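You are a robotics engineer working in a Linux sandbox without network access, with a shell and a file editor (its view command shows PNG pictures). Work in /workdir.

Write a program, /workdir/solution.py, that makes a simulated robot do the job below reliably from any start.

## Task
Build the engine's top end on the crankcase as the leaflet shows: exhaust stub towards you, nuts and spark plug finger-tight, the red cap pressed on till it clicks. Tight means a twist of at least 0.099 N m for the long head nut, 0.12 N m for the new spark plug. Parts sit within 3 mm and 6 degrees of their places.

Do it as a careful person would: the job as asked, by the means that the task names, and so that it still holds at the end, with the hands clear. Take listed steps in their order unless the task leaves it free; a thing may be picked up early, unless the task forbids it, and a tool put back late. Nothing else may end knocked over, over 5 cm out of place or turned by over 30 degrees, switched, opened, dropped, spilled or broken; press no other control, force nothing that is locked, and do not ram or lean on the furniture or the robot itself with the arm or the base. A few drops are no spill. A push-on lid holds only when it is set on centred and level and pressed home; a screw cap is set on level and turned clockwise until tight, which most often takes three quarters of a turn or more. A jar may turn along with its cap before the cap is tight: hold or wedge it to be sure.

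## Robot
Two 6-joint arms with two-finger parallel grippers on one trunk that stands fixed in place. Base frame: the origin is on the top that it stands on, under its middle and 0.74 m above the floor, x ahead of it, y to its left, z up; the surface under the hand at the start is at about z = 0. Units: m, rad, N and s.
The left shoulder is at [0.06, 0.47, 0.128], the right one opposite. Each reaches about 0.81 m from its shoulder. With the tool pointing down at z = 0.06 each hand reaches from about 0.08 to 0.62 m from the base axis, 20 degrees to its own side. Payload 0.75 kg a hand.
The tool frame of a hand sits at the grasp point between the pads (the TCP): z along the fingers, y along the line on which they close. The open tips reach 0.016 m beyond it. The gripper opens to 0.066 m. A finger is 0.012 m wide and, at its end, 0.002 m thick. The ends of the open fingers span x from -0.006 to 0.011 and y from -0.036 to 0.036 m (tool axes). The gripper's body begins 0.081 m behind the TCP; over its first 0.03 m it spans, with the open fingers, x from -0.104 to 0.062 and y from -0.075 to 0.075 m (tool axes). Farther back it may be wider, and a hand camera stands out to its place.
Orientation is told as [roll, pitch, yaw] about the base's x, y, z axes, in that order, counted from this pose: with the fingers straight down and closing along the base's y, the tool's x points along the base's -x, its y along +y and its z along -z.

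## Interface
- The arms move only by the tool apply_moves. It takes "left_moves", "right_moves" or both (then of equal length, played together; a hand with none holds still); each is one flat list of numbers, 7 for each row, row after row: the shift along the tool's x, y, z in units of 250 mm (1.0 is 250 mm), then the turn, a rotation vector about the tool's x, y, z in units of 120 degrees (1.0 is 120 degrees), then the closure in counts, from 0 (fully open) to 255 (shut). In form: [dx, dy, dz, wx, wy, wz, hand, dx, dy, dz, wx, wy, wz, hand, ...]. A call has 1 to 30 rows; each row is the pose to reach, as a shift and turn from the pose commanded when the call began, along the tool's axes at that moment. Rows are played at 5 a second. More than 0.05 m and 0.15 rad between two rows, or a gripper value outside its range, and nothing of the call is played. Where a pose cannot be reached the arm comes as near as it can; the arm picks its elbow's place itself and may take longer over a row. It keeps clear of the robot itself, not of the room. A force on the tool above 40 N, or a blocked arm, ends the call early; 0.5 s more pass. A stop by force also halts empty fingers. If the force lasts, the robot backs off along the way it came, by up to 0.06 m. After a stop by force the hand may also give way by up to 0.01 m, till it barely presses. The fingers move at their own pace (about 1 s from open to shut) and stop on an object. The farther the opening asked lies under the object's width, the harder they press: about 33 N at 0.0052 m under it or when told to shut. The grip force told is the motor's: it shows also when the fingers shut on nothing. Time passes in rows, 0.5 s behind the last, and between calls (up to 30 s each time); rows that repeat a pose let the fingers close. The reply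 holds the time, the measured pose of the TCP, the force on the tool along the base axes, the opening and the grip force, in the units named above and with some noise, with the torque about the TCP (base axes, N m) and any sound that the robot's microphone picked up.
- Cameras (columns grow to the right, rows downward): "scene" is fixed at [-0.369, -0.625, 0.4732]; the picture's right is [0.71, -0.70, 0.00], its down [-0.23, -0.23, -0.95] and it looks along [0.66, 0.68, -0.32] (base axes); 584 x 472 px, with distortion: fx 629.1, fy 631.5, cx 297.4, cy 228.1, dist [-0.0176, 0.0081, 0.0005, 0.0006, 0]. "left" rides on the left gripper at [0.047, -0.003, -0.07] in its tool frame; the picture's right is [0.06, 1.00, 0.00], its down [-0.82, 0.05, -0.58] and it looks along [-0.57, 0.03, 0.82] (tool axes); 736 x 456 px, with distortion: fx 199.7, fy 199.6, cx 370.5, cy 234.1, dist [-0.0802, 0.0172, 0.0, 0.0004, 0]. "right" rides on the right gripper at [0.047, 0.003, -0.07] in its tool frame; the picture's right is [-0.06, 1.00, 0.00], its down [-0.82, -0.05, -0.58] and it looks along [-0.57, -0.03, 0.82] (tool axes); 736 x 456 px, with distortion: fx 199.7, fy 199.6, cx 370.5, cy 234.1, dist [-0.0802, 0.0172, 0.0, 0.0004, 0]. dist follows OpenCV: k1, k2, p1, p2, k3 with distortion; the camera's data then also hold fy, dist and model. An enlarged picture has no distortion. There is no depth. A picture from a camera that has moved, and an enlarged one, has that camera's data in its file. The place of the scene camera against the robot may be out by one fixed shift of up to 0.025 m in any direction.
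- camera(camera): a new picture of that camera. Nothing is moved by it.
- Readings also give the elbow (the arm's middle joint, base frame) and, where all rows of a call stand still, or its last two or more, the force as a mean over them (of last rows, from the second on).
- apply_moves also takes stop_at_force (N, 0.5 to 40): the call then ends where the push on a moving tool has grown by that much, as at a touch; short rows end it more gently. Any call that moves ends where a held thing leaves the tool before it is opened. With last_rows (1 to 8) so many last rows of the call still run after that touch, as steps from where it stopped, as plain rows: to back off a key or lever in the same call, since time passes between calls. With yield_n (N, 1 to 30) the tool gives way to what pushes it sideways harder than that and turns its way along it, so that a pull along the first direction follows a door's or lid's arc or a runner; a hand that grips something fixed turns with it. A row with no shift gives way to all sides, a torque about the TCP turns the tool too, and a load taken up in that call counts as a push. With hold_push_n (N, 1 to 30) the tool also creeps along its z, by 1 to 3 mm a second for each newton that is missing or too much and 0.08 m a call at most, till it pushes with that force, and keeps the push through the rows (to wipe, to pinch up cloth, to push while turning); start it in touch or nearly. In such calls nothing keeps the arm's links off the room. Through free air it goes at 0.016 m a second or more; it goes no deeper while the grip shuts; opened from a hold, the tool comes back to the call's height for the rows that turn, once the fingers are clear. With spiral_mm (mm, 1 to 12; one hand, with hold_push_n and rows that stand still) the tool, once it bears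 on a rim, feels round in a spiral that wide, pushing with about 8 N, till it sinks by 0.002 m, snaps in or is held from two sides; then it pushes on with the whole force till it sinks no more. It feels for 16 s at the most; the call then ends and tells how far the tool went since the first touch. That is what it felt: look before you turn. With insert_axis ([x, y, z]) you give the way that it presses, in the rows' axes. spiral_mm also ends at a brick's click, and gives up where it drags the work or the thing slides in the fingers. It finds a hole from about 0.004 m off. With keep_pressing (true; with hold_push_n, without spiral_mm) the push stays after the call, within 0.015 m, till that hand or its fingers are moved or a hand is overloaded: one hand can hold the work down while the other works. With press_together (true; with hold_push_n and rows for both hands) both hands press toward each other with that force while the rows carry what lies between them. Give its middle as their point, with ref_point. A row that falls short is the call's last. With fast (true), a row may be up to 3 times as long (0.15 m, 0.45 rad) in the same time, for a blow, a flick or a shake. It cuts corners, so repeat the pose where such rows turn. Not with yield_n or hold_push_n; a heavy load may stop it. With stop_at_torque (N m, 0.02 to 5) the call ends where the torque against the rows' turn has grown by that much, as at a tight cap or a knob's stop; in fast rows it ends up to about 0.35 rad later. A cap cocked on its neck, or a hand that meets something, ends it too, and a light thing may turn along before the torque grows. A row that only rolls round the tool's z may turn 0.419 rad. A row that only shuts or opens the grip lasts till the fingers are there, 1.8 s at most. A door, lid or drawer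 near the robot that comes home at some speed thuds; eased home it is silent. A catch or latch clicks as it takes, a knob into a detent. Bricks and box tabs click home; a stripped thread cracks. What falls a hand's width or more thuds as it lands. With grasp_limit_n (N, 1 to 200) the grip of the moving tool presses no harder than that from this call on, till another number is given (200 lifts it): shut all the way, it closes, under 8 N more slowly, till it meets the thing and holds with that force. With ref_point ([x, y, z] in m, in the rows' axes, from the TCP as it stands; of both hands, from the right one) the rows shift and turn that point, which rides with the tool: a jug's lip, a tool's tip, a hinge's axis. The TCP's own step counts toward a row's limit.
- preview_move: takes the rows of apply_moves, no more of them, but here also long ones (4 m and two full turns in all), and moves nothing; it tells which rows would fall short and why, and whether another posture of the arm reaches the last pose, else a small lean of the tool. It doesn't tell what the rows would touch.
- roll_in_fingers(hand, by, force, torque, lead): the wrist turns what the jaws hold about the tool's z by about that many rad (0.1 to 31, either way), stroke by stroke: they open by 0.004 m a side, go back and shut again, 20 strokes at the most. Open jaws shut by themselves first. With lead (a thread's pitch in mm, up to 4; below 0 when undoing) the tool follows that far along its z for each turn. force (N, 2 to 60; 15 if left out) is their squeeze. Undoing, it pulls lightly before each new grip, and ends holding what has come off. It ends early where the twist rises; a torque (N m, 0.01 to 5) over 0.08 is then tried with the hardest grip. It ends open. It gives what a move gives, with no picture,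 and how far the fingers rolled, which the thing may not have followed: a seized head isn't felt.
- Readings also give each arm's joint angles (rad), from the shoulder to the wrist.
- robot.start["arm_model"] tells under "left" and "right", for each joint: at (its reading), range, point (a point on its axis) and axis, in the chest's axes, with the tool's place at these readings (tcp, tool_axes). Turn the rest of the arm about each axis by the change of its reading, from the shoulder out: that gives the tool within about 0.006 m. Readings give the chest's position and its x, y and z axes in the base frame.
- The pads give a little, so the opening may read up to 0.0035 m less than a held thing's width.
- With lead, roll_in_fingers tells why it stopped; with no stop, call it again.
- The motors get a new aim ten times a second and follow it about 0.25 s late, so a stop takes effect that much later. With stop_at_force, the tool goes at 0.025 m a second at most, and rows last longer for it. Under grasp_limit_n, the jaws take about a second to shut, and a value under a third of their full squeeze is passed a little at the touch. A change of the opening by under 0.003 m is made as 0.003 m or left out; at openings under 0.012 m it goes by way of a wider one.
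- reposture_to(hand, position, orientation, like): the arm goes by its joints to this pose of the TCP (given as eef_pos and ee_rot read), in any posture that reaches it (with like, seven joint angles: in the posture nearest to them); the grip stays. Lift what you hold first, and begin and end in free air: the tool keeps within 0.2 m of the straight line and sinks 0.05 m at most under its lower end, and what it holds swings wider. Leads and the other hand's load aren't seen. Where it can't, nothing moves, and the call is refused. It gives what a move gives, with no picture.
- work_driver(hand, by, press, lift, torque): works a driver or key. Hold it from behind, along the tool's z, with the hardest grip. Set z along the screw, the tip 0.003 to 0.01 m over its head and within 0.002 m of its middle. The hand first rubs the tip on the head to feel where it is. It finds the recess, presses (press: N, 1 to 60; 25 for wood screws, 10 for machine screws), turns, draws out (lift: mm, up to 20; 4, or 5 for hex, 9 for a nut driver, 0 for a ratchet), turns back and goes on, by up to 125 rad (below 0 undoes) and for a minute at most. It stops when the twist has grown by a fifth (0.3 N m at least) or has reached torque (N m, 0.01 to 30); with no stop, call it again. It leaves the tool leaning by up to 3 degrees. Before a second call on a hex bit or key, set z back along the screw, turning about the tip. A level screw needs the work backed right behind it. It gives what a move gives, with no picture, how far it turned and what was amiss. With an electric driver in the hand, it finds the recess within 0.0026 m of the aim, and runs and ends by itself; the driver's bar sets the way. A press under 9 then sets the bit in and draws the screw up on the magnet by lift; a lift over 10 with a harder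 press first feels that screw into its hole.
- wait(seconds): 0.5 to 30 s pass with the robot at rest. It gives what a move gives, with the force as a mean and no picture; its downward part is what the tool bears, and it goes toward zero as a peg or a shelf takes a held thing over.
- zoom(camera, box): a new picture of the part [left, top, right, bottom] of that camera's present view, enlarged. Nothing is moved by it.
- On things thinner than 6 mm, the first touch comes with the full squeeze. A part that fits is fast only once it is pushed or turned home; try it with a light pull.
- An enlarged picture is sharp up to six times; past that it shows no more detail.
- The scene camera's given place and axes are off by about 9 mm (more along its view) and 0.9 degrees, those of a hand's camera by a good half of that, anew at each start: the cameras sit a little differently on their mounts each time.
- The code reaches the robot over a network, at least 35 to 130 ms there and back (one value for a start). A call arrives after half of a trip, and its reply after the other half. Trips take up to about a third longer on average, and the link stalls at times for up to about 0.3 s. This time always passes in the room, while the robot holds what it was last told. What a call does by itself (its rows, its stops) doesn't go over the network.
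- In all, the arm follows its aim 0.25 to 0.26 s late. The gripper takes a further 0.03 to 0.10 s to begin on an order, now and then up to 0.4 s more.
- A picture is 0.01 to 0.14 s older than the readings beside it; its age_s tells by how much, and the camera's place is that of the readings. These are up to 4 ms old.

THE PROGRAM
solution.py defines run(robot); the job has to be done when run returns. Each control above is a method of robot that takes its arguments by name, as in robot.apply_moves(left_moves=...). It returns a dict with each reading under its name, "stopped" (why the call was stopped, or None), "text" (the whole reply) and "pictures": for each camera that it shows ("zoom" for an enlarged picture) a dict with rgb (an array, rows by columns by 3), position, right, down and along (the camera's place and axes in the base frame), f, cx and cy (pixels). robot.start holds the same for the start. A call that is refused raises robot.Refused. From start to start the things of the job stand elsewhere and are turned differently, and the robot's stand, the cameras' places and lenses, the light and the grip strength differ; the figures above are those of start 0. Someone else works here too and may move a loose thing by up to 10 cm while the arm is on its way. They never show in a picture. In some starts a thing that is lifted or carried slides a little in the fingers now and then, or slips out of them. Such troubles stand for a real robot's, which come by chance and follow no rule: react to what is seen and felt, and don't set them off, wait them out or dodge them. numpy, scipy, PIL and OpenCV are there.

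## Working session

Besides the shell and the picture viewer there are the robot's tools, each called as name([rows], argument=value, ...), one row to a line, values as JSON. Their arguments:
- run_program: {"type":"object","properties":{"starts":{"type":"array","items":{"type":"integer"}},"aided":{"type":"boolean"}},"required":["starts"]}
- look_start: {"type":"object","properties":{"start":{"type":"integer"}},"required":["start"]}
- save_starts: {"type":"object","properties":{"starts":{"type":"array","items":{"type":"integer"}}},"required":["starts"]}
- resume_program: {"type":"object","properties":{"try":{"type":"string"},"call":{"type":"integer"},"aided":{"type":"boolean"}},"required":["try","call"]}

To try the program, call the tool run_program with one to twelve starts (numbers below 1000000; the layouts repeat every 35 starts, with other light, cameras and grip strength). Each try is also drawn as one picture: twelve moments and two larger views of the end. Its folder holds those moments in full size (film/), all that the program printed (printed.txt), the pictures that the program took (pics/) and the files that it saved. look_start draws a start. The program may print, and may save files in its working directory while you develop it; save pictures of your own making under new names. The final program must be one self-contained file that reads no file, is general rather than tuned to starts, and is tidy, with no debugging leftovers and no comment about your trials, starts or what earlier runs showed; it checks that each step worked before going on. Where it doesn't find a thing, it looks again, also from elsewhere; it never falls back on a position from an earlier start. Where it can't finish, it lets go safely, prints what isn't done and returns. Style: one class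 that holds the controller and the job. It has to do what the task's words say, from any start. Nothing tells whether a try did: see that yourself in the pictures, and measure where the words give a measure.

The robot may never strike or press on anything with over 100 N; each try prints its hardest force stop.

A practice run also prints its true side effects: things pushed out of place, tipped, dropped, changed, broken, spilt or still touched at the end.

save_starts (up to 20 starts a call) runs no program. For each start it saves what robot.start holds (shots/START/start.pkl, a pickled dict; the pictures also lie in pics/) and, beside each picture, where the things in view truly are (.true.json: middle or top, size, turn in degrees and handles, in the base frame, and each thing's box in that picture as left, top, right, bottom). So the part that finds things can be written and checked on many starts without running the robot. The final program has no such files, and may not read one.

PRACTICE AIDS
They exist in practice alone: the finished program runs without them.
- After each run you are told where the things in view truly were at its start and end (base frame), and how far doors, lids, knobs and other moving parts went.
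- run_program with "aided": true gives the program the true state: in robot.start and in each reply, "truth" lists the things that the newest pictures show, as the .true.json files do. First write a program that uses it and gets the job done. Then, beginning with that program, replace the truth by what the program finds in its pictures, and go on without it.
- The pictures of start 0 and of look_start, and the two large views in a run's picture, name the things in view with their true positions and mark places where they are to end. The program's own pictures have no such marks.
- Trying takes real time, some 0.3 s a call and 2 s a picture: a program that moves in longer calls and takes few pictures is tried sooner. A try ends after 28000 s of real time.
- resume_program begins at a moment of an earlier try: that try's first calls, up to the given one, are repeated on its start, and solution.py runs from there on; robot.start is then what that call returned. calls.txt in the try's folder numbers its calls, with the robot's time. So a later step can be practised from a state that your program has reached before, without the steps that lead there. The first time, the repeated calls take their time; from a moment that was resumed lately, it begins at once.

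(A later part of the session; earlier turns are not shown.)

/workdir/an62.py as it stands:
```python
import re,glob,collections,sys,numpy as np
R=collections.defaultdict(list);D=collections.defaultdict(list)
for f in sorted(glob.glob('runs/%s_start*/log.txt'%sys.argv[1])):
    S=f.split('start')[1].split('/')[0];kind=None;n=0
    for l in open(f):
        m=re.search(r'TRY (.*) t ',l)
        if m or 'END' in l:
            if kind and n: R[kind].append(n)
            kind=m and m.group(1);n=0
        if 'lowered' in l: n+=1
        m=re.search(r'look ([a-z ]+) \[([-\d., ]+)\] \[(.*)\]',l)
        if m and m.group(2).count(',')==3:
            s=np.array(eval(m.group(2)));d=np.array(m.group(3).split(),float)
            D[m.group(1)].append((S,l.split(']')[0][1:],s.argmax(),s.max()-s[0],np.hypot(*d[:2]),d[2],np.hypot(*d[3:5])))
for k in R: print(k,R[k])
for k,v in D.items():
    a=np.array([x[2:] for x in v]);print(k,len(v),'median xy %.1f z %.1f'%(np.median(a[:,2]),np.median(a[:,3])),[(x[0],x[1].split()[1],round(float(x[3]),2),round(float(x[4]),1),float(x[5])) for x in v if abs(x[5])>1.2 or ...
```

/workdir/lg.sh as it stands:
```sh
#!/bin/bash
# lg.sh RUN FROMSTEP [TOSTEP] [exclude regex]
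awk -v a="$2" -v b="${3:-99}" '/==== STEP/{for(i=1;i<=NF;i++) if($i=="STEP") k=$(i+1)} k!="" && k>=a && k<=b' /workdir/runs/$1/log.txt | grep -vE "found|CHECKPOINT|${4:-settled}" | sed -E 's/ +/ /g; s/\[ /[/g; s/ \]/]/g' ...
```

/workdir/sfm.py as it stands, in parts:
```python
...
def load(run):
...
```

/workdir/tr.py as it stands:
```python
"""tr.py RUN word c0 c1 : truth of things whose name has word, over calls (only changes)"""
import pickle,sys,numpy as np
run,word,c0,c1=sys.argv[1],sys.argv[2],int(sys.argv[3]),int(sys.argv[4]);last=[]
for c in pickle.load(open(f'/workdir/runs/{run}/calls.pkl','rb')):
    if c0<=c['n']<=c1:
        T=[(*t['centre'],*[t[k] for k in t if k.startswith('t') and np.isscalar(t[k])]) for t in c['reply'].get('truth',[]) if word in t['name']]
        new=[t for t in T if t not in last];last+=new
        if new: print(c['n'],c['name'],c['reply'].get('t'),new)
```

```bash
cd /workdir && grep -E "found washer" runs/034_start153/log.txt | head -8 | cut -c1-140; for s in 153 171; do echo "== $s"; grep -E "over seat washer|colour washer|TROUBLE|==== STEP" runs/034_start$s/log.txt | awk '/==== STEP 8/{p=1} /==== STEP 12/{p=0} p' | grep -B1 -E "over seat|STEP" | grep -v "^--" | cut -c1-110; python tr.py 034_start$s washer 0 9999 | tail -8 | cut -c1-200; done
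```

```text
[103 p48]   found washer True 0.97 0.72 True [ 0.336  -0.2418  0.0203]
[103 p48]   found washer True 0.95 0.7 True [ 0.3229 -0.1545  0.0203]
[103 p48]   found washer True 0.95 0.7 True [ 0.3423 -0.285   0.02  ]
[103 p48]   found washer True 0.89 0.64 True [ 0.3296 -0.1982  0.0203]
[103 p48]   found washer False 0.51 0.34 True [ 0.3154 -0.0892  0.0096]
[103 p48]   found washer False 0.45 0.27 True [ 0.336  -0.0868  0.0094]
[103 p48]   found washer False 0.35 0.4 True [ 0.2587 -0.4478  0.0016]
[103 p48]   found washer False 0.34 0.2 True [ 0.2445 -0.0125  0.0094]
== 153
[561 p155] ==== STEP 8 washer
[596 p165] colour washer [0.13 0.75] 0.06
[596 p165] over seat washer True -0.4
[596 p165] ==== STEP 9 washer
[637 p175] colour washer [0.12 0.13] 0.04
[637 p175] over seat washer False 1.0
[641 p177] colour washer [0.12 0.13] 0.05
[641 p177] over seat washer False -0.4
[685 p187] colour washer [0.13 0.79] 0.06
[685 p187] over seat washer True 0.3
[685 p187] ==== STEP 10 washer
[720 p197] colour washer [0.12 0.13] 0.05
[720 p197] over seat washer False 0.5
[724 p199] colour washer [0.12 0.13] 0.05
[724 p199] over seat washer False 1.0
[812 p232] colour washer [0.48 0.7 ] 0.35
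[812 p232] over seat washer True 0.3
[812 p232] ==== STEP 11 washer
[876 p247] colour washer [0.57 0.66] 0.41
[876 p247] over seat washer True -2.5
1593 reposture_to 2576.4 [(0.263, -0.057, 0.166, 91)]
1607 reposture_to 2587.9 [(0.263, -0.056, 0.166, 90)]
1609 apply_moves 2589.7 [(0.262, -0.056, 0.166, 90)]
1619 reposture_to 2597.6 [(0.262, -0.055, 0.166, 90)]
1621 apply_moves 2599.5 [(0.263, -0.055, 0.166, 90)]
1627 reposture_to 2604.4 [(0.262, -0.055, 0.166, 89)]
1628 apply_moves 2605.3 [(0.202, 0.005, 0.007, 137)]
1651 zoom None [(0.188, 0.009, 0.002, 0)]
== 171
[453 p124] ==== STEP 8 washer
[488 p134] colour washer [0.15 0.78] 0.06
[488 p134] over seat washer True -1.3
[488 p134] ==== STEP 9 washer
[524 p144] colour washer [0.13 0.14] 0.05
[524 p144] over seat washer False -0.6
[528 p146] colour washer [0.16 0.17] 0.07
[528 p146] over seat washer False -2.8
[568 p156] colour washer [0.16 0.53] 0.06
[568 p156] over seat washer True 0.1
[568 p156] ==== STEP 10 washer
[603 p166] colour washer [0.14 0.15] 0.05
[603 p166] over seat washer False 0.6
[607 p168] colour washer [0.16 0.16] 0.07
[607 p168] over seat washer False -1.0
[699 p201] colour washer [0.6  0.63] 0.42
[699 p201] over seat washer True 0.2
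[699 p201] ==== STEP 11 washer
[734 p211] colour washer [0.75 0.76] 0.52
[734 p211] over seat washer True -1.0
987 apply_moves 1529.6 [(0.321, -0.051, 0.166, 112)]
989 apply_moves 1531.4 [(0.321, -0.05, 0.166, 112)]
993 apply_moves 1543.9 [(0.321, -0.05, 0.166, 109)]
1001 apply_moves 1561.0 [(0.321, -0.05, 0.166, 104)]
1009 apply_moves 1578.3 [(0.321, -0.05, 0.166, 101)]
1010 apply_moves 1580.4 [(0.321, -0.049, 0.166, 100)]
1018 reposture_to 1590.3 [(0.321, -0.05, 0.166, 99)]
1020 apply_moves 1598.2 [(0.303, -0.049, 0.161, 90)]
```

```bash
cd /workdir && cat an70.py an71.py ms.py
```

```text
"""washer seat colours in run 031"""
from dev import *
import re
for d in sorted(glob.glob('runs/031_start*')):
    run=d[5:];L=open(d+'/log.txt').read().split('\n');out=[]
    try: b=Off(run,'ready')
    except Exception: continue
    k=-1
    for i,l in enumerate(L):
        m=re.search(r'==== STEP (\d+)',l)
        if m: k=int(m.group(1))
        m=re.search(r'\[(\d+) p(\d+)\] over seat washer (\w+) (.*)',l)
        if m:
            n=int(m.group(2));P=pics(run,[n-1,n]);p=P[n]
            top=thing('studs',b.engine.pose);b.fit(top,[P[n-1]],freedom([2,2,1],[.2,.2,.7]),4*MM)
            w=thing('washer',top.pose@frame(np.array(STEPS[k][1])*MM));s=b.fit(w,[p],freedom([.7,.7,3],[1,1,.3]),4*MM)
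            r=[]
            for rad in (5.5,6.5):
                t=b.tint(sample(p.rgb,project(p,carry(w.pose,np.c_[circle(rad),np.full(24,3)]*MM))[None]))[0]-b.arms[p.hand].bench_tint
                r.append(round(float(np.percentile(t@[1,-1],85)),2))
            out.append((k,m.group(4),*r))
    print(run,out)
from dev import *
import re
ims=[]
for d in sorted(glob.glob('runs/031_start*')):
    run=d[5:];L=open(d+'/log.txt').read().split('\n');out=[]
    try: b=Off(run,'ready')
    except Exception: continue
    k=-1
    for i,l in enumerate(L):
        m=re.search(r'==== STEP (\d+)',l)
        if m: k=int(m.group(1))
        m=re.search(r'\[(\d+) p(\d+)\] over seat washer (\w+) (.*)',l)
        if m:
            n=int(m.group(2));P=pics(run,[n-1,n]);p=P[n]
            top=thing('studs',b.engine.pose);b.fit(top,[P[n-1]],freedom([2,2,1],[.2,.2,.7]),4*MM)
            w=thing('washer',top.pose@frame(np.array(STEPS[k][1])*MM))
            c=project(p,middle_of(w));h=16*MM*p.fx/np.linalg.norm(middle_of(w)-p.pose[:3,3]);s=80/h
            ims.append(label(cv2.warpAffine(p.rgb,np.array([[s,0,80-s*c[0]],[0,s,80-s*c[1]]]),(160,160)),'%s:%d %s'%(run[9:],k,m.group(4))))
grid(ims,8,'v/a.png')
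"""ms.py cols scale RUN:ids RUN:ids ... (overlay if there; ids with r suffix = raw)"""
from dev import *
import sys
ims=[]
for a in sys.argv[3:]:
    run,ids=a.split(':')
    if '_' not in run: run=os.environ.get('R','031')+'_start'+run
    for i in ids.split(','):
        raw=i.endswith('r');i=int(i.rstrip('r'));f=f'/workdir/runs/{run}/o/%04d.jpg'%i
        ims.append(label(cv2.imread(f)[...,::-1] if os.path.exists(f) and not raw else pics(run,[i])[i].rgb,'%d%s%s'%(i,' '*18,run.split('start')[1])))
grid(ims,int(sys.argv[1]),'/workdir/v/a.png',float(sys.argv[2]))
```

```bash
cd /workdir && R=034 python ms.py 3 0.6 153:165,187,232,247 171:134,156,201,211,144
```

```text
(no output)
```

View /workdir/v/a.png

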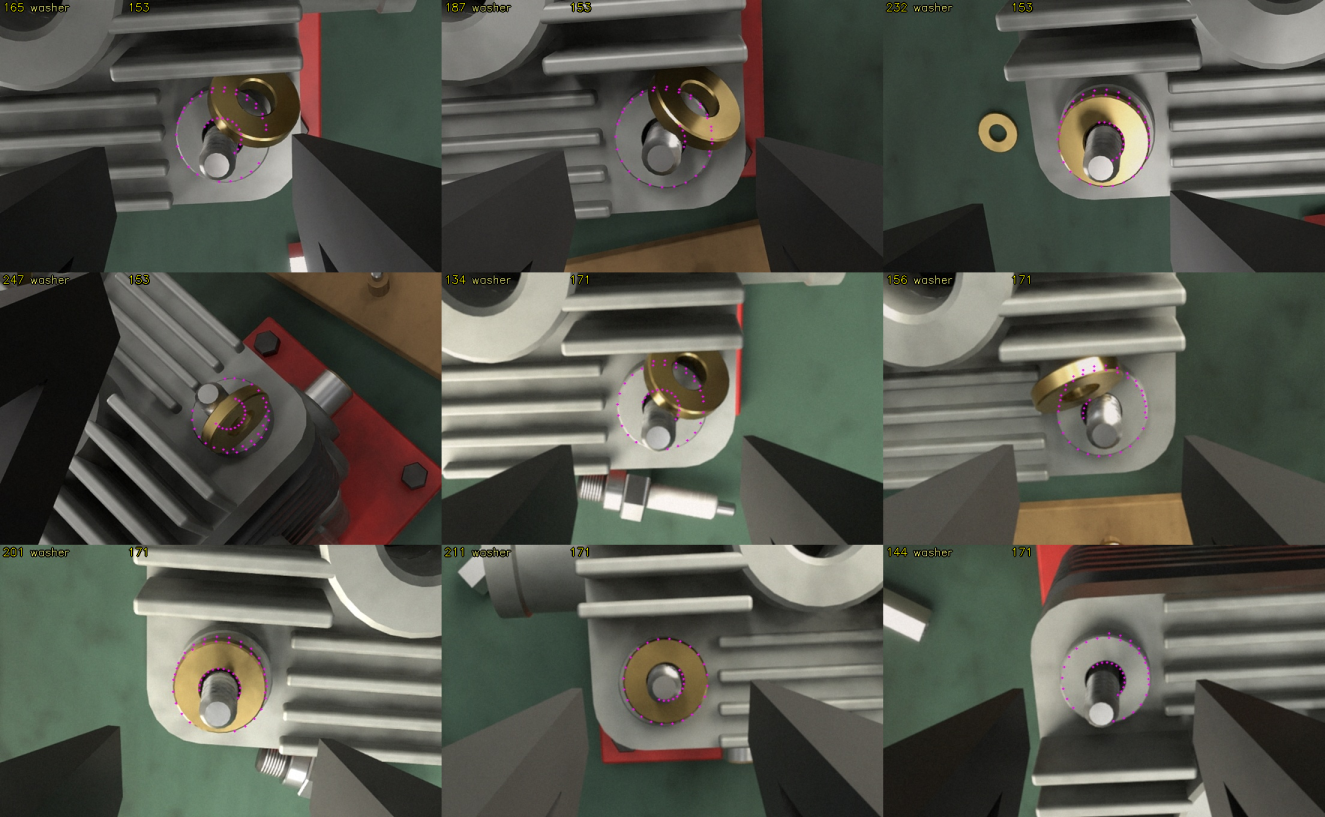

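```bash
cd /workdir && for s in 153 168 171 164 166 150 156 142 143 149; do echo "== $s"; awk '/==== STEP/{for(i=1;i<=NF;i++) if($i=="STEP") k=$(i+1)} /TROUBLE|stopped |OUT OF/ && !/washer is not in/ && !/torque/ {print k, $0}' runs/034_start$s/log.txt | cut -c1-150 | head -12; done; python an62.py 034 2>&1 | tail -30 | cut -c1-220
```

```text
== 153
3 [235 p80] TROUBLE the barrel is no longer where it was
3 [299 p105] stopped left stopped in row 3 (left hand): the force on the tool passed its limit at 40 N (the readings are from after the stop); the com
3 [301 p105] stopped left stopped in row 3 (left hand): the force on the tool passed its limit at 40 N (the readings are from after the stop); the com
3 [303 p105] stopped left stopped in row 3 (left hand): the force on the tool passed its limit at 40 N (the readings are from after the stop); the com
3 [305 p105] stopped left stopped in row 3 (left hand): the force on the tool passed its limit at 40 N (the readings are from after the stop); the com
3 [306 p105] TROUBLE the left arm was stopped on its way
4 [419 p126] stopped right stopped in row 10 (right hand): the force on the tool passed its limit at 40 N (the readings are from after the stop); the 
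11 [867 p245] TROUBLE the washer slipped out of the fingers
15 [1542 p352] TROUBLE the nut does not go on
15 [1656 p370] TROUBLE the nut is not in its place on the engine
15 [1831 p448] TROUBLE no loose nut was found
15 [1950 p501] TROUBLE the nut is no longer where it was
== 168
0 [111 p51] TROUBLE the dowel is no longer where it was
3 [257 p82] TROUBLE the nut is no longer where it was
8 [636 p163] TROUBLE the washer does not go on
8 [643 p164] stopped right stopped in row 11 (right hand): the force on the tool passed its limit at 55 N (the readings are from after the stop); the 
8 [644 p164] TROUBLE the right arm was stopped on its way
8 [651 p165] stopped right stopped in row 13 (right hand): the force on the tool passed its limit at 52 N (the readings are from after the stop); the 
8 [652 p165] TROUBLE the right arm was stopped on its way
8 [659 p166] stopped right stopped in row 11 (right hand): the force on the tool passed its limit at 47 N (the readings are from after the stop); the 
8 [660 p166] TROUBLE the right arm was stopped on its way
8 [667 p167] stopped right stopped in row 12 (right hand): the force on the tool passed its limit at 48 N (the readings are from after the stop); the 
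8 [668 p167] TROUBLE the right arm was stopped on its way
10 [1194 p343] TROUBLE no loose washer was found
== 171
3 [250 p83] stopped left stopped in row 3 (left hand): the force on the tool passed its limit at 40 N (the readings are from after the stop); the comm
14 [1147 p277] stopped left stopped in row 9 (left hand): the force on the tool passed its limit at 40 N (the readings are from after the stop); the c
== 164
3 [273 p83] stopped right stopped in row 3 (right hand): the force on the tool passed its limit at 40 N (the readings are from after the stop); the co
3 [275 p83] stopped right stopped in row 4 (right hand): the force on the tool passed its limit at 40 N (the readings are from after the stop); the co
3 [277 p83] stopped right stopped in row 3 (right hand): the force on the tool passed its limit at 40 N (the readings are from after the stop); the co
3 [279 p83] stopped right stopped in row 4 (right hand): the force on the tool passed its limit at 40 N (the readings are from after the stop); the co
3 [280 p83] TROUBLE the right arm was stopped on its way
5 [533 p125] TROUBLE the dowel does not go on
5 [624 p142] stopped right stopped in row 10 (right hand): the force on the tool passed its limit at 40 N (the readings are from after the stop); the 
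9 [953 p244] TROUBLE the washer is no longer where it was
9 [963 p246] TROUBLE the washer is no longer where it was
9 [1015 p267] TROUBLE the washer is no longer where it was
9 [1168 p337] TROUBLE no loose washer was found
10 [1357 p416] TROUBLE no loose washer was found
== 166
8 [553 p159] TROUBLE the washer is no longer where it was
9 [905 p296] TROUBLE no loose washer was found
9 [1093 p380] TROUBLE no loose washer was found
9 [1279 p464] TROUBLE no loose washer was found
9 [1465 p547] TROUBLE no loose washer was found
9 [1653 p632] TROUBLE no loose washer was found
9 [1837 p715] TROUBLE no loose washer was found
== 150
1 [157 p61] TROUBLE the dowel is no longer where it was
5 [436 p132] stopped right stopped in row 7 (right hand): the force on the tool passed its limit at 40 N (the readings are from after the stop); the c
11 [901 p273] TROUBLE no loose washer was found
11 [1049 p341] TROUBLE no loose washer was found
11 [1195 p408] TROUBLE no loose washer was found
11 [1341 p476] TROUBLE no loose washer was found
11 [1488 p543] TROUBLE no loose washer was found
11 [1635 p612] TROUBLE no loose washer was found
11 [1782 p679] TROUBLE no loose washer was found
11 [1929 p746] TROUBLE no loose washer was found
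== 156
5 [380 p107] stopped left stopped in row 7 (left hand): the force on the tool passed its limit at 40 N (the readings are from after the stop); the com
7 [451 p122] stopped left stopped in row 12 (left hand): the held thing left the tool; the commanded pose is now the measured one
7 [452 p122] TROUBLE the head slipped out of the fingers
11 [807 p235] TROUBLE no arm gets at the washer
11 [813 p236] TROUBLE no arm gets at the washer
11 [879 p264] TROUBLE no arm gets at the washer
11 [885 p265] TROUBLE no arm gets at the washer
11 [891 p266] TROUBLE no arm gets at the washer
11 [897 p267] TROUBLE no arm gets at the washer
11 [903 p268] TROUBLE no arm gets at the washer
== 142
1 [218 p71] stopped right stopped in row 10 (right hand): the force on the tool passed its limit at 40 N (the readings are from after the stop); the c
11 [770 p241] TROUBLE no loose washer was found
11 [916 p309] TROUBLE no loose washer was found
11 [1066 p379] TROUBLE no loose washer was found
11 [1072 p380] TROUBLE no arm gets at the washer
11 [1122 p401] TROUBLE the washer is no longer where it was
11 [1274 p471] TROUBLE no loose washer was found
11 [1426 p541] TROUBLE no loose washer was found
11 [1574 p610] TROUBLE no loose washer was found
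== 143
== 149
4 [400 p105] stopped left stopped in row 11 (left hand): the force on the tool passed its limit at 40 N (the readings are from after the stop); the co
5 [464 p117] stopped right stopped in row 10 (right hand): the force on the tool passed its limit at 40 N (the readings are from after the stop); the 
11 [1016 p307] TROUBLE no loose washer was found
11 [1172 p377] TROUBLE no loose washer was found
11 [1324 p446] TROUBLE no loose washer was found
11 [1476 p515] TROUBLE no loose washer was found
11 [1628 p584] TROUBLE no loose washer was found
11 [1778 p653] TROUBLE no loose washer was found
11 [1927 p722] TROUBLE no loose washer was found
11 [2076 p791] TROUBLE no loose washer was found
dowel [1, 1, 2, 1, 1, 1, 1, 1, 3, 1, 3, 1, 1, 1, 1, 1, 1, 1, 1, 3, 1, 1, 1, 1, 1, 1, 1, 18, 1, 1, 1, 1, 1, 1, 1, 1, 1, 1, 1, 1, 1]
base gasket [1, 1, 1, 1, 1, 1, 1, 1, 1, 1]
barrel [5, 1, 1, 1, 2, 1, 1, 1, 1, 3]
head gasket [2, 2, 2, 4, 2, 2, 3, 2, 2, 3]
head [1, 1, 1, 3, 1, 1, 1, 1, 1, 1]
washer [1, 1, 2, 1, 1, 2, 1, 1, 1, 1, 1, 1, 1, 1, 2, 7, 1, 2, 1, 2, 1, 1, 1, 1, 1, 1, 1, 1, 1, 1, 1, 1, 1, 1, 1, 1, 1, 1, 1, 7, 1, 1, 1, 1, 1, 1, 1, 2, 1, 1]
nut [1, 1, 1, 2, 1, 1, 3, 18, 17, 3, 1, 3, 1]
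plug [1, 1]
cap [1, 1]
dowel 92 median xy 0.3 z 0.0 [('143', 'p64', 0.0, 0.4, -1.4), ('149', 'p99', 0.0, 0.6, 1.5), ('156', 'p93', 0.0, 0.6, -1.3), ('156', 'p103', 0.0, 0.3, 1.4), ('164', 'p131', 0.0, 0.6, 1.3), ('166', 'p53', 0.01, 0.5, -2.9)
base gasket 20 median xy 0.3 z 0.0 []
barrel 23 median xy 0.7 z 0.0 [('171', 'p82', 0.0, 1.5, 0.9)]
head gasket 20 median xy 0.3 z 0.0 [('153', 'p142', 0.0, 0.9, -1.7)]
head 20 median xy 0.3 z 0.0 [('156', 'p150', 0.0, 0.4, -3.8)]
washer 120 median xy 0.2 z 0.0 [('142', 'p155', 0.0, 0.6, 1.7), ('143', 'p152', 0.05, 0.3, -1.3), ('149', 'p165', 0.08, 0.4, -3.9), ('149', 'p177', 0.0, 0.4, -2.1), ('150', 'p157', 0.0, 0.5, -1.4), ('150', 'p190', 0.0, 0
nut 50 median xy 0.5 z 0.1 [('153', 'p278', 0.0, 0.5, -1.7), ('153', 'p319', 0.0, 0.8, -2.4), ('153', 'p352', 0.0, 0.2, 2.6)]
plug 7 median xy 0.5 z 0.0 [('143', 'p284', 0.0, 0.4, -1.3)]
cap 5 median xy 0.9 z -0.4 []
```

```bash
cd /workdir && W=190 ./lg.sh 034_start153 3 3 "colour|shut in" | sed -n '1,200p' | awk '/p10[0-9]|p11[0-9]/' | cut -c1-170 | head -70
```

```text
[283 p100] examine barrel [0.58, 0.58] True [0.4094 0.1436 0.0359]
[283 p100] plan barrel left 1.93 118 [-0.88 0.4 1.59 0.33 0.98 -1.06] [-1.14 0.47 1.23 -0.11 1.17 0.43]
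[286 p101] look barrel [0.51] [-0.5 -0.8 0.2 0. 0. -2.4]
[288 p102] look barrel [0.5] [0.3 -0.1 -0.4 0. 0. -1.2]
[288 p102] settled 0 [0.1 0.4 -1.7 0.1 1.5 -3.7]
[292 p102] settled 3 [-0.5 0.5 -0. 4.6 10.8 -1.8]
[293 p103] look barrel [0.57] [0.2 0.5 -0.2 0. 0. 2.9]
[294 p103] closed 0.0201 [0.9 1.3 -0.3 -4.6 10.8 0.3]
[297 p104] look barrel [0.56, 0.31, 0.54, 0.21] [1. 0.4 -0.1 -4.6 6.2 16.]
[298 p105] studs 0.61 [1.1 -0.4 0.7 0.4 -0.4 4.]
[299 p105] stopped left stopped in row 3 (left hand): the force on the tool passed its limit at 40 N (the readings are from after the stop); the commanded pose is now the
[301 p105] stopped left stopped in row 3 (left hand): the force on the tool passed its limit at 40 N (the readings are from after the stop); the commanded pose is now the
[303 p105] stopped left stopped in row 3 (left hand): the force on the tool passed its limit at 40 N (the readings are from after the stop); the commanded pose is now the
[305 p105] stopped left stopped in row 3 (left hand): the force on the tool passed its limit at 40 N (the readings are from after the stop); the commanded pose is now the
[306 p105] TROUBLE the left arm was stopped on its way
[312 p106] look barrel [0.6, 0.42, 0.58, 0.16] [-0.2 0. -0.2 -1. 6.4 0.7]
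[314 p106] settled 1 [0.6 1.4 1.4 1.7 -6.6 -1.5]
[315 p106] pressed 1.5 [-0. 0.5 0.6] [0.4, -0.2, 9.4] 
[318 p106] TRY barrel t 523.0 real 711 cpu 120
[321 p107] examine barrel [0.56, 0.56] True [0.408 0.1415 0.036]
[321 p107] plan barrel left 1.93 118 [-0.88 0.4 1.58 0.33 0.98 -1.06] [-1.14 0.47 1.23 -0.11 1.17 0.43]
[324 p108] look barrel [0.52] [0.7 0.5 -0. 0. 0. -1.8]
[326 p109] look barrel [0.5] [-0.3 0.1 -0.7 0. 0. -2.8]
[326 p109] settled 0 [0.5 -0.9 -0.9 -0.3 -0.9 1.]
[330 p109] settled 3 [-0.6 0. -0.5 0.4 0.9 0.2]
[331 p110] look barrel [0.57] [0.4 -0.1 -0.1 0. 0. 0.6]
[332 p110] closed 0.0201 [0.5 -0. 0.5 -0.6 0.9 -0.6]
[335 p111] look barrel [0.54, 0.3, 0.41, 0.21] [0.9 0.4 0. 0.2 6.4 13.9]
[336 p112] studs 0.57 [0.7 -0.7 -0.3 -0.4 -0.1 1.7]
[341 p112] settled 3 [0.1 -0.3 6.1 -13.3 -11.4 -4.]
[342 p113] look barrel [0.55, 0.51, 0.52, 0.17] [0.1 -0.1 -0.1 -3.3 -0.9 -0.4]
[350 p113] settled 8 [-0.5 0.4 1.7 -6.4 0.8 -1.8]
[351 p113] lowered [-0.3 -0.5 5.3] [10.4, -23.1, 5.3]
[352 p113] lowered [-0. -0.8 -1.9] [13.2, -29.6, 5.6]
[353 p113] pressed 4 [-0.1 -0.1 0.8] [-1.0, 3.1, 7.3] 
[357 p114] studs 0.57 [0.4 -0.1 -0.1 0.4 -0.1 4.7]
[358 p115] look barrel [0.44, 0.4] [0.3 -0.1 -1.6 3.3 -1.1 -2.1]
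[358 p115] over seat barrel True -0.6
```

```bash
cd /workdir && W=170 ./lg.sh 034_start164 3 3 "colour|shut in" | head -50; cat an44.py
```

```text
[257 p79] ==== STEP 3 barrel
[257 p79] TRY barrel t 372.7 real 537 cpu 73
[261 p80] examine barrel [0.64, 0.64] True [0.4327 -0.0041 0.0354]
[261 p80] plan barrel right 2.3 94 [0.92 0.74 0.96 -0.15 1.42 1.36] [0.98 0.47 1.21 0.13 1.34 -0.63]
[264 p81] look barrel [0.64] [0.2 2.2 0.7 0. 0. -3.3]
[266 p82] look barrel [0.67] [-0.8 -0.1 -1.3 0. 0. 2.5]
[266 p82] settled 0 [0.5 -0.2 -0.2 -3.9 -3.3 -1.4]
[269 p82] settled 2 [-0.2 -0. 0.3 -6.3 2.4 0.]
[270 p83] look barrel [0.69] [0.2 -0.2 -0.6 0. 0. 0.5]
[271 p83] closed 0.0201 [-0. -0.6 0.5 6.5 -0.4 -1.6]
[273 p83] stopped right stopped in row 3 (right hand): the force on the tool passed its limit at 40 N (the readings are from after the stop); the commanded pose is now th
[275 p83] stopped right stopped in row 4 (right hand): the force on the tool passed its limit at 40 N (the readings are from after the stop); the commanded pose is now th
[277 p83] stopped right stopped in row 3 (right hand): the force on the tool passed its limit at 40 N (the readings are from after the stop); the commanded pose is now th
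[279 p83] stopped right stopped in row 4 (right hand): the force on the tool passed its limit at 40 N (the readings are from after the stop); the commanded pose is now th
[280 p83] TROUBLE the right arm was stopped on its way
[286 p84] look barrel [0.71, 0.49, 0.69, 0.53] [-0.1 1.1 -1. -5.8 10. 2.]
[288 p84] settled 1 [1.1 0.3 0.9 5.6 -5.4 -1.]
[289 p84] pressed 1.5 [-0.3 -0.4 0.8] [-5.5, -7.4, 6.2] 
[292 p84] TRY barrel t 423.3 real 583 cpu 79
[295 p85] examine barrel [0.64, 0.64] True [0.4331 -0.0036 0.0355]
[295 p85] plan barrel right 2.31 94 [0.92 0.75 0.95 -0.15 1.43 1.36] [0.98 0.47 1.21 0.13 1.34 -0.63]
[298 p86] look barrel [0.61] [-0.9 1.4 0.8 0. 0. 2.2]
[300 p87] look barrel [0.67] [-0.5 -0.4 -1.6 0. 0. 1.5]
[300 p87] settled 0 [-0.6 0.4 -2. -1.9 -3.3 0.1]
[302 p87] settled 1 [-0.3 -0.4 -0.4 -4.4 1.2 1.4]
[303 p88] look barrel [0.68] [0.7 0.1 0.7 0. 0. -2.]
[304 p88] closed 0.0201 [-0.5 -0.3 -0.1 4.5 -0.7 -0.2]
[307 p89] look barrel [0.74, 0.71, 0.61, 0.33] [-1. -0.7 0.1 -8.2 -7.6 1.4]
[308 p90] studs 0.6 [-0.2 -0.1 -0.4 0.9 0.8 1.]
[313 p90] settled 3 [-0.1 -1.1 2. 1.9 -1.3 -1.7]
[314 p91] look barrel [0.74, 0.7, 0.72, 0.32] [-0.2 0.1 0. 3.3 4.2 0.8]
[322 p91] settled 8 [0.8 2.1 -1.6 8.3 -3.3 -3.3]
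[323 p91] lowered [0.3 -1.1 0.1] [18.3, 25.5, 6.1]
[324 p91] pressed 4 [-1.3 0.4 0.1] [6.6, 10.6, 14.3] 
[328 p92] studs 0.64 [-0.2 -0.1 0.5 1.2 -0.3 0.4]
[329 p93] look barrel [0.59, 0.55] [-0.1 0.2 -1.1 -1.8 1.2 1.7]
[329 p93] over seat barrel True -0.1
import sys,pickle,numpy as np
run,h,a,b=sys.argv[1],sys.argv[2],int(sys.argv[3]),int(sys.argv[4])
C=pickle.load(open(f'runs/{run}/calls.pkl','rb'))
for c in C:
    if a<=c['n']<=b and 't' in c['reply']:
        r=c['reply'];print(c['n'],c['name'],len(c['args'].get(h+'_moves',[]))//7,r['t'],r[h+'_eef_pos'],r[h+'_ee_rot'],r[h+'_opening'],r[h+'_finger_force'],r[h+'_ft_force'],r.get('heard'))
```

```bash
cd /workdir && cat > an77.py <<'E'
"""an77.py RUN hand c0 c1: calls with joints and forces"""
import sys,pickle,numpy as np
run,h,a,b=sys.argv[1],sys.argv[2],int(sys.argv[3]),int(sys.argv[4])
C=pickle.load(open(f'runs/{run}/calls.pkl','rb'))
for c in C:
    if a<=c['n']<=b and 't' in c['reply']:
        r=c['reply'];print(c['n'],c['name'][:6],len(c['args'].get(h+'_moves',[]))//7,r['t'],np.round(r[h+'_eef_pos'],3),np.delete(r[h+'_joint angles'],2).round(2),r[h+'_opening'],r[h+'_ft_force'],'STOP' if r['stopped'] else '',r.get('heard') or '')
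E
python an77.py 034_start153 left 294 310; python an77.py 034_start153 left 334 353;  python an77.py 034_start164 right 270 282; python an77.py 034_start164 right 304 308
```

```text
294 apply_ 1 478.8 [0.411 0.128 0.073] [ 0.88  0.4   1.59 -0.34  0.96  1.05] 0.0201 [4.6, -3.6, -0.5]  
295 apply_ 12 481.8 [0.41  0.129 0.15 ] [ 0.88  0.32  1.43 -0.29  1.2   0.97] 0.0201 [1.8, -1.5, -15.8]  
296 apply_ 19 496.5 [ 0.239 -0.059  0.24 ] [ 1.22  0.59  0.69  0.08  1.58 -0.3 ] 0.0201 [-10.7, 29.1, -19.4]  
299 apply_ 4 498.5 [ 0.242 -0.065  0.22 ] [ 1.22  0.58  0.78  0.08  1.48 -0.31] 0.0201 [-8.3, 26.6, -18.9] STOP 
300 repost 0 499.3 [ 0.241 -0.065  0.22 ] [ 1.22  0.58  0.78  0.08  1.49 -0.31] 0.0201 [4.0, -8.9, 2.7]  
301 apply_ 4 500.4 [ 0.243 -0.067  0.205] [ 1.21  0.57  0.85  0.08  1.43 -0.32] 0.0201 [-7.8, 23.2, -15.0] STOP 
302 repost 0 501.2 [ 0.242 -0.066  0.202] [ 1.22  0.57  0.86  0.08  1.42 -0.31] 0.0201 [5.5, -12.7, 3.2]  
303 apply_ 4 502.3 [ 0.244 -0.069  0.206] [ 1.21  0.56  0.86  0.09  1.4  -0.32] 0.0201 [0.4, -1.7, -1.2] STOP 
304 repost 0 503.1 [ 0.244 -0.067  0.205] [ 1.21  0.56  0.86  0.08  1.41 -0.32] 0.0201 [-1.1, 6.6, -6.3]  
305 apply_ 4 504.2 [ 0.244 -0.07   0.208] [ 1.21  0.55  0.87  0.09  1.39 -0.32] 0.0201 [-2.2, 5.7, -4.6] STOP 
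306 repost 0 504.9 [ 0.244 -0.069  0.207] [ 1.21  0.56  0.87  0.09  1.39 -0.32] 0.0201 [-2.4, 9.7, -9.2]  
307 repost 0 505.7 [ 0.244 -0.068  0.206] [ 1.21  0.56  0.87  0.09  1.39 -0.32] 0.0201 [4.2, -10.9, 2.5]  
308 apply_ 8 508.2 [ 0.244 -0.069  0.244] [ 1.21  0.5   0.85  0.09  1.38 -0.32] 0.0201 [5.4, -15.2, -5.6]  
309 repost 0 509.0 [ 0.244 -0.069  0.247] [ 1.21  0.5   0.85  0.09  1.38 -0.32] 0.0201 [0.6, -2.4, -12.7]  
310 apply_ 0 509.8 [ 0.244 -0.069  0.248] [ 1.21  0.5   0.85  0.09  1.38 -0.32] 0.0201 [0.3, -2.9, -12.3]  
334 apply_ 19 560.8 [ 0.24  -0.058  0.239] [ 1.22  0.59  0.69  0.07  1.59 -0.3 ] 0.0201 [-10.7, 28.2, -19.2]  
337 apply_ 5 564.0 [ 0.269 -0.033  0.25 ] [ 1.14  0.53  0.75  0.09  1.58 -0.38] 0.0201 [14.7, -32.5, 6.9]  
338 apply_ 2 564.9 [ 0.267 -0.032  0.236] [ 1.15  0.53  0.8   0.09  1.56 -0.38] 0.0201 [14.5, -29.6, 6.2]  
339 repost 0 565.7 [ 0.267 -0.032  0.234] [ 1.15  0.53  0.81  0.09  1.56 -0.38] 0.0201 [13.2, -30.3, 6.6]  
340 repost 0 566.5 [ 0.267 -0.031  0.238] [ 1.15  0.52  0.81  0.09  1.56 -0.38] 0.0201 [1.7, -4.6, -11.0]  
341 repost 0 567.4 [ 0.268 -0.032  0.241] [ 1.14  0.52  0.81  0.1   1.55 -0.38] 0.0201 [10.9, -25.6, 2.8]  
343 repost 0 568.5 [ 0.268 -0.031  0.245] [ 1.14  0.51  0.8   0.09  1.56 -0.38] 0.0201 [-5.5, 12.2, -17.5]  
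344 repost 0 569.3 [ 0.268 -0.03   0.25 ] [ 1.14  0.51  0.79  0.09  1.57 -0.38] 0.0201 [5.3, -11.0, 1.0]  
345 repost 0 570.1 [ 0.268 -0.032  0.246] [ 1.14  0.51  0.8   0.09  1.56 -0.38] 0.0201 [5.1, -8.5, -0.1]  
346 repost 0 570.9 [ 0.267 -0.032  0.246] [ 1.15  0.51  0.8   0.09  1.56 -0.38] 0.0201 [2.4, -4.0, -3.4]  
347 repost 0 571.7 [ 0.267 -0.03   0.245] [ 1.15  0.51  0.8   0.09  1.56 -0.38] 0.0201 [-2.5, 6.4, -10.9]  
348 repost 0 572.5 [ 0.266 -0.031  0.246] [ 1.15  0.51  0.8   0.09  1.56 -0.38] 0.0201 [-6.8, 15.8, -16.2]  
349 repost 0 573.3 [ 0.268 -0.032  0.244] [ 1.15  0.51  0.81  0.09  1.55 -0.38] 0.0201 [8.4, -20.4, 5.7]  
350 repost 0 574.1 [ 0.268 -0.032  0.244] [ 1.15  0.51  0.81  0.09  1.55 -0.38] 0.0201 [-5.5, 11.7, -16.9]  
351 repost 0 575.0 [ 0.267 -0.031  0.242] [ 1.14  0.5   0.83  0.09  1.53 -0.39] 0.0201 [10.4, -23.1, 5.3]  
352 repost 0 575.8 [ 0.267 -0.032  0.23 ] [ 1.14  0.5   0.87  0.09  1.5  -0.39] 0.0201 [13.2, -29.6, 5.6]  
353 apply_ 18 580.0 [ 0.266 -0.031  0.14 ] [ 1.14  0.47  1.22  0.1   1.18 -0.44] 0.0201 [-1.0, 3.1, 7.3]  
271 apply_ 1 398.2 [ 0.416 -0.052  0.074] [ 0.92  0.74  0.96 -0.15  1.42  1.36] 0.0201 [-9.0, -12.0, -1.2]  
272 apply_ 12 401.2 [ 0.416 -0.053  0.147] [ 0.92  0.67  0.84 -0.15  1.56  1.34] 0.0201 [1.3, 2.6, -14.2]  
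273 apply_ 21 403.1 [ 0.416 -0.052  0.154] [ 0.92  0.64  0.87 -0.15  1.52  1.34] 0.0201 [-2.6, -3.3, -6.2] STOP 
274 repost 0 403.9 [ 0.415 -0.052  0.154] [ 0.92  0.64  0.87 -0.14  1.53  1.34] 0.0201 [-5.4, -6.6, -6.6]  
275 apply_ 21 405.1 [ 0.418 -0.05   0.157] [ 0.92  0.64  0.86 -0.16  1.52  1.35] 0.0201 [-4.9, -5.5, -5.6] STOP 
276 repost 0 405.9 [ 0.417 -0.05   0.157] [ 0.92  0.64  0.86 -0.15  1.52  1.35] 0.0201 [-5.4, -7.4, -6.9]  
277 apply_ 21 407.0 [ 0.416 -0.05   0.159] [ 0.92  0.64  0.86 -0.15  1.52  1.35] 0.0201 [-6.4, -7.2, -5.0] STOP 
278 repost 0 407.8 [ 0.415 -0.05   0.159] [ 0.92  0.64  0.86 -0.14  1.52  1.35] 0.0201 [-0.1, 0.3, -3.4]  
279 apply_ 21 408.9 [ 0.417 -0.05   0.163] [ 0.92  0.63  0.87 -0.15  1.51  1.35] 0.0201 [2.0, 3.9, -1.2] STOP 
280 repost 0 409.7 [ 0.415 -0.051  0.162] [ 0.92  0.63  0.87 -0.14  1.52  1.35] 0.0201 [-8.1, -9.9, -8.4]  
281 repost 0 410.5 [ 0.416 -0.05   0.162] [ 0.92  0.63  0.87 -0.15  1.52  1.35] 0.0201 [6.2, 7.5, 2.0]  
282 apply_ 0 411.2 [ 0.416 -0.051  0.162] [ 0.92  0.63  0.87 -0.15  1.52  1.35] 0.0201 [6.2, 6.8, 0.9]  
304 apply_ 1 441.4 [ 0.416 -0.052  0.072] [ 0.92  0.74  0.96 -0.15  1.42  1.36] 0.0201 [2.1, 3.2, 0.0]  
305 apply_ 12 444.6 [ 0.416 -0.053  0.147] [ 0.92  0.69  0.81 -0.15  1.58  1.33] 0.0201 [6.4, 5.3, -12.5]  
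306 apply_ 21 450.1 [ 0.287 -0.034  0.257] [ 1.04  0.43  0.87  0.11  1.73 -0.52] 0.0201 [-3.2, -4.8, -4.9]  
```

```bash
cd /workdir && W=130 ./lg.sh 034_start164 5 5 "colour|shut in" | head -120 | cut -c1-130
```

```text
[446 p115] ==== STEP 5 dowel
[446 p115] TRY dowel t 649.8 real 815 cpu 108
[450 p116] examine dowel [0.65, 0.65, 0.29, 0.26, 0.28, 0.3, 0.31, 0.3, 0.65] True [0.3297 0.0482 0.0147]
[450 p116] plan dowel left 7.98 168 [-0.89 0.59 1.4 -0.31 1.12 -1.56] [-1.14 0.68 0.76 0.07 1.43 2.77]
[450 p116] plan dowel left 4.19 504 [-0.84 0.39 1.87 -0.85 0.54 -1.76] [-0.77 0.67 1.39 -0.68 0.72 -1.92]
[450 p116] plan dowel right 3.22 240 [0.81 0.92 0.8 0.28 1.37 1.79] [0.89 0.33 1.34 0.24 1.34 2.15]
[450 p116] plan dowel left 5.17 576 [-0.84 0.39 1.87 -0.85 0.54 -1.76] [-0.81 0.93 0.9 -0.62 1.03 -1.89]
[450 p116] plan dowel right 1.94 168 [0.83 0.78 1.04 0.03 1.34 1.6] [0.98 0.47 1.09 0.03 1.6 1.75]
[450 p116] plan dowel left 4.28 528 [-0.84 0.39 1.87 -0.85 0.54 -1.76] [-0.67 0.56 1.6 -0.77 0.69 -1.73]
[450 p116] plan dowel left 5.49 216 [-0.76 0.68 1.26 -0.28 1.06 -1.97] [-1.14 0.68 0.76 0.07 1.43 2.77]
[450 p116] plan dowel left 4.76 576 [-0.91 0.35 1.92 -0.71 0.35 0.98] [-1.34 0.75 1.23 -0.7 1.05 1.58]
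[450 p116] plan dowel right 1.66 168 [1.49 0.24 1.98 0.03 0.94 1.74] [0.98 0.47 1.09 0.03 1.6 1.75]
[453 p117] look dowel [0.76] [-0.4 -0.2 -0.1 0. 0. 0.]
[455 p118] look dowel [0.78] [0.3 -0.4 -0.2 0. 0. 0.]
[455 p118] settled 0 [0.3 0.7 -1.8 1.7 6.1 6.5]
[458 p118] settled 2 [-0.6 0.1 -0.3 0.4 4.7 -1.5]
[459 p119] look dowel [0.81] [-0. 0.6 -0.2 0. 0. 0.]
[460 p119] closed 0.0084 [-0.1 1. 0.5 -3.9 3. 0.5]
[464 p120] look dowel [0.77, 0.64, 0.68, 0.56] [-0.4 -0.5 -0.7 9.7 3.3 -0.]
[465 p121] studs 0.54 [-0.7 -0.4 1.8 0.7 -0.7 2.2]
[467 p121] settled 0 [-0.1 0.8 0.6 -3.5 -0.2 0.3]
[468 p122] look dowel [0.76, 0.65, 0.64, 0.34] [-0.1 -0.1 -0.1 -2.2 -2. 0.]
[469 p123] studs 0.64 [1.7 -1.9 -0.4 0.4 0.4 -5.7]
[471 p123] settled 2 [0.2 -0. -0.4 7.9 3.3 0.9]
[472 p123] lowered [-0.2 0.1 5.9] [10.3, -22.3, 15.3]
[473 p123] lowered [-0. -0.2 9.7] [10.3, -21.1, 16.2]
[482 p123] settled 8 [-0.2 -0.2 3. 2.7 0.5 -0.6]
[483 p123] lowered [-0.7 -0.7 5.6] [10.4, -23.5, 14.8]
[484 p123] lowered [-0.6 -0.9 9.8] [9.4, -22.4, 14.8]
[487 p123] settled 2 [-0.3 0. 0.7 2.2 0.9 2.]
[488 p123] lowered [-0.6 -0.8 6.1] [11.2, -22.5, 14.6]
[489 p123] lowered [0.2 0.4 9.9] [12.3, -27.8, 12.4]
[491 p124] look dowel [0.77, 0.68, 0.65, 0.26] [-0. 0. 0. 4.5 5.6 -0.1]
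[493 p124] settled 2 [-0.4 0.1 1.1 -2.7 -1.5 -0.3]
[494 p124] lowered [0.5 -0.2 5.3] [15.0, -28.7, 11.8]
[495 p124] lowered [0.4 -0.1 9.3] [12.8, -26.7, 12.7]
[504 p124] settled 8 [0.6 0.4 3.2 -5.2 -4.3 0.9]
[505 p124] lowered [0. 0.4 5.8] [13.2, -28.8, 10.7]
[506 p124] lowered [0.1 0.3 9.4] [13.2, -26.7, 11.8]
[512 p124] settled 5 [-0.2 -0.1 -1.3 -6.5 -0.1 -2.6]
[513 p124] lowered [-2.6 0.5 4.9] [14.3, -29.6, 10.4]
[514 p124] lowered [-2.7 0.7 9.7] [12.9, -28.5, 11.7]
[516 p125] look dowel [0.78, 0.69, 0.64, 0.34] [-0. 0. 0.2 5.5 5.9 -0.1]
[520 p125] settled 4 [-0. 0.6 0.9 -4. -1.7 0.8]
[521 p125] lowered [-0.9 -0.6 6.] [13.6, -29.9, 9.9]
[522 p125] lowered [-0.9 -0.7 9.] [13.3, -28.9, 10.4]
[526 p125] settled 3 [-0. -0.6 -0.2 -4. -3.2 -1.2]
[527 p125] lowered [0.2 0.3 5.4] [13.9, -28.7, 9.2]
[528 p125] lowered [-0.1 -0.1 10.] [12.7, -27.8, 11.4]
[531 p125] settled 2 [0.2 0.5 -0.5 1.4 -5. 2.4]
[532 p125] lowered [-0.3 0.5 5.6] [15.1, -28.6, 10.4]
[533 p125] lowered [-0.2 0.4 9.8] [12.9, -26.6, 12.0]
[533 p125] TROUBLE the dowel does not go on
[540 p126] look dowel [0.78, 0.64, 0.69, 0.58] [-0.1 -0. -0.3 8.2 -8.8 -0.]
[542 p126] settled 1 [0.6 -0.4 -1.1 0.8 0.7 -4.]
[543 p126] pressed 1.5 [0.3 0.3 0.8] [3.4, -2.2, 10.1] 
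[546 p126] TRY dowel t 772.5 real 928 cpu 121
[549 p127] examine dowel [0.69, 0.68, 0.25, 0.31, 0.24, 0.31, 0.3, 0.28, 0.69] True [0.3296 0.0492 0.0141]
[549 p127] plan dowel left 9.02 168 [-0.96 0.45 1.64 -0.15 0.78 -2.72] [-1.06 0.7 0.72 -0.15 1.46 -2.64]
[549 p127] plan dowel left 4.31 504 [-0.9 0.35 1.95 -0.75 0.33 -2.11] [-0.77 0.67 1.39 -0.68 0.72 -1.92]
[549 p127] plan dowel right 3.22 240 [0.81 0.92 0.8 0.28 1.37 1.79] [0.89 0.33 1.34 0.24 1.34 2.15]
[549 p127] plan dowel left 5.29 576 [-0.9 0.35 1.95 -0.75 0.33 -2.11] [-0.81 0.93 0.9 -0.62 1.03 -1.89]
[549 p127] plan dowel right 1.94 168 [0.83 0.78 1.04 0.03 1.34 1.6] [0.98 0.47 1.09 0.03 1.6 1.75]
[549 p127] plan dowel left 4.35 504 [-0.84 0.39 1.85 -0.83 0.54 1.36] [-0.68 0.56 1.58 -0.76 0.7 1.38]
[549 p127] plan dowel left 5.55 216 [-0.81 0.62 1.36 -0.18 0.91 0.57] [-1.11 0.69 0.72 -0. 1.43 -0.08]
[549 p127] plan dowel left 4.79 552 [-0.84 0.39 1.85 -0.83 0.54 1.36] [-1.34 0.75 1.23 -0.7 1.05 1.58]
[549 p127] plan dowel right 1.66 168 [1.49 0.24 1.98 0.03 0.94 1.74] [0.98 0.47 1.09 0.03 1.6 1.75]
[552 p128] look dowel [0.83] [0.6 -2.5 0.1 0. 0. 0.]
[554 p129] look dowel [0.72] [-0.4 0.2 0.2 0. 0. 0.]
[554 p129] settled 0 [0.1 -0.6 0.8 0.2 0.4 -1.1]
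[555 p129] settled 0 [0.5 -0.1 -0.1 2.7 0.2 4.]
[556 p130] look dowel [0.71] [0.3 0. 0.5 0. 0. 0.]
[557 p130] closed 0.0084 [-0.2 0.9 -0.4 -2.1 2.7 -3.4]
[560 p131] look dowel [0.72, 0.64, 0.13, -0.07] [0.3 -0.5 1.3 25. -34.9 0.4]
[561 p131] settled 0 [0.1 -0.1 -1.7 0.7 4.8 1.1]
[562 p131] pressed 1.5 [1. 0.8 0.1] [1.6, -2.6, 8.5] 
[569 p132] examine dowel [0.76, 0.76, 0.22, 0.22, 0.22, 0.25, 0.23, 0.27, 0.76] True [0.0824 -0.0973 0.0069]
[569 p132] plan dowel right 1.68 168 [1.48 0.25 1.96 0.03 0.94 1.74] [0.98 0.47 1.09 0.03 1.6 1.75]
[572 p133] look dowel [0.69] [-1.2 -0.4 -0.2 0. 0. 0.]
[574 p134] look dowel [0.75] [0.2 -0.2 -0.4 0. 0. 0.]
[575 p134] settled 1 [0.2 -1.3 -1.2 -5.8 -2.1 -0.5]
[578 p134] settled 2 [0.7 0.2 0.3 -6.7 -0.3 1.5]
[579 p135] look dowel [0.82] [-0.3 -0.4 -0.3 0. 0. 0.]
[580 p135] closed 0.0084 [-0.5 -0.1 -0. 6.4 -2. -1.5]
[583 p136] look dowel [0.68, 0.59, 0.57, 0.21] [0.3 0.2 0.7 -0.1 2.7 0.]
[584 p137] studs 0.6 [-0.4 0.1 0.6 -0.1 0.2 5.4]
[588 p137] settled 2 [-0.1 0.1 -1.9 -0.7 3.2 -0.7]
[589 p138] look dowel [0.63, 0.56, 0.55, 0.34] [0.1 0.1 -0.1 -0.5 -0.6 -0.]
[590 p139] studs 0.64 [0.4 -0.1 -0.8 -0. 0.3 -1.1]
[591 p139] settled 1 [-0.3 0. 0.2 -3.2 -2.3 1.5]
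[592 p139] lowered [-0. 0.1 0.1] [11.6, 15.2, 6.5]
[596 p139] press home dowel right 2.5 -1.0
[599 p140] studs 0.61 [0.6 0.2 0.1 0. 0.2 4.8]
[606 p140] settled 6 [0.3 0.2 0.1 -1.5 1.7 -0.2]
[608 p140] pressed 18 [-1. -0.2 -0.] [3.7, 4.1, 23.7] 
[612 p141] look dowel [0.57, 0.63] [0.5 0. 4.7 -1.4 1.4 0.]
[612 p141] over seat dowel True 5.7
[613 p141] settled 1 [0.3 0.1 -0. 1.8 -0.5 -0.2]
[615 p141] pressed 25 [-1. -0.3 -0.6] [9.2, 13.6, 34.5] 
[619 p142] look dowel [0.57, 0.56] [0.4 -0.2 1.2 0.4 1.8 0.]
[619 p142] over seat dowel True 2.2
[622 p142] settled 3 [-0.2 0.2 0.1 -1.3 4. -0.2]
[624 p142] stopped right stopped in row 10 (right hand): the force on the tool passed its limit at 40 N (the readings are from aft
[624 p142] pressed 32 [-1.5 0.7 -1.] [0.0, -0.3, 1.6] 
[628 p143] look dowel [0.69, 0.63] [0.1 0.2 -0.8 -0.5 -0.2 0.]
[628 p143] over seat dowel True 0.2
```

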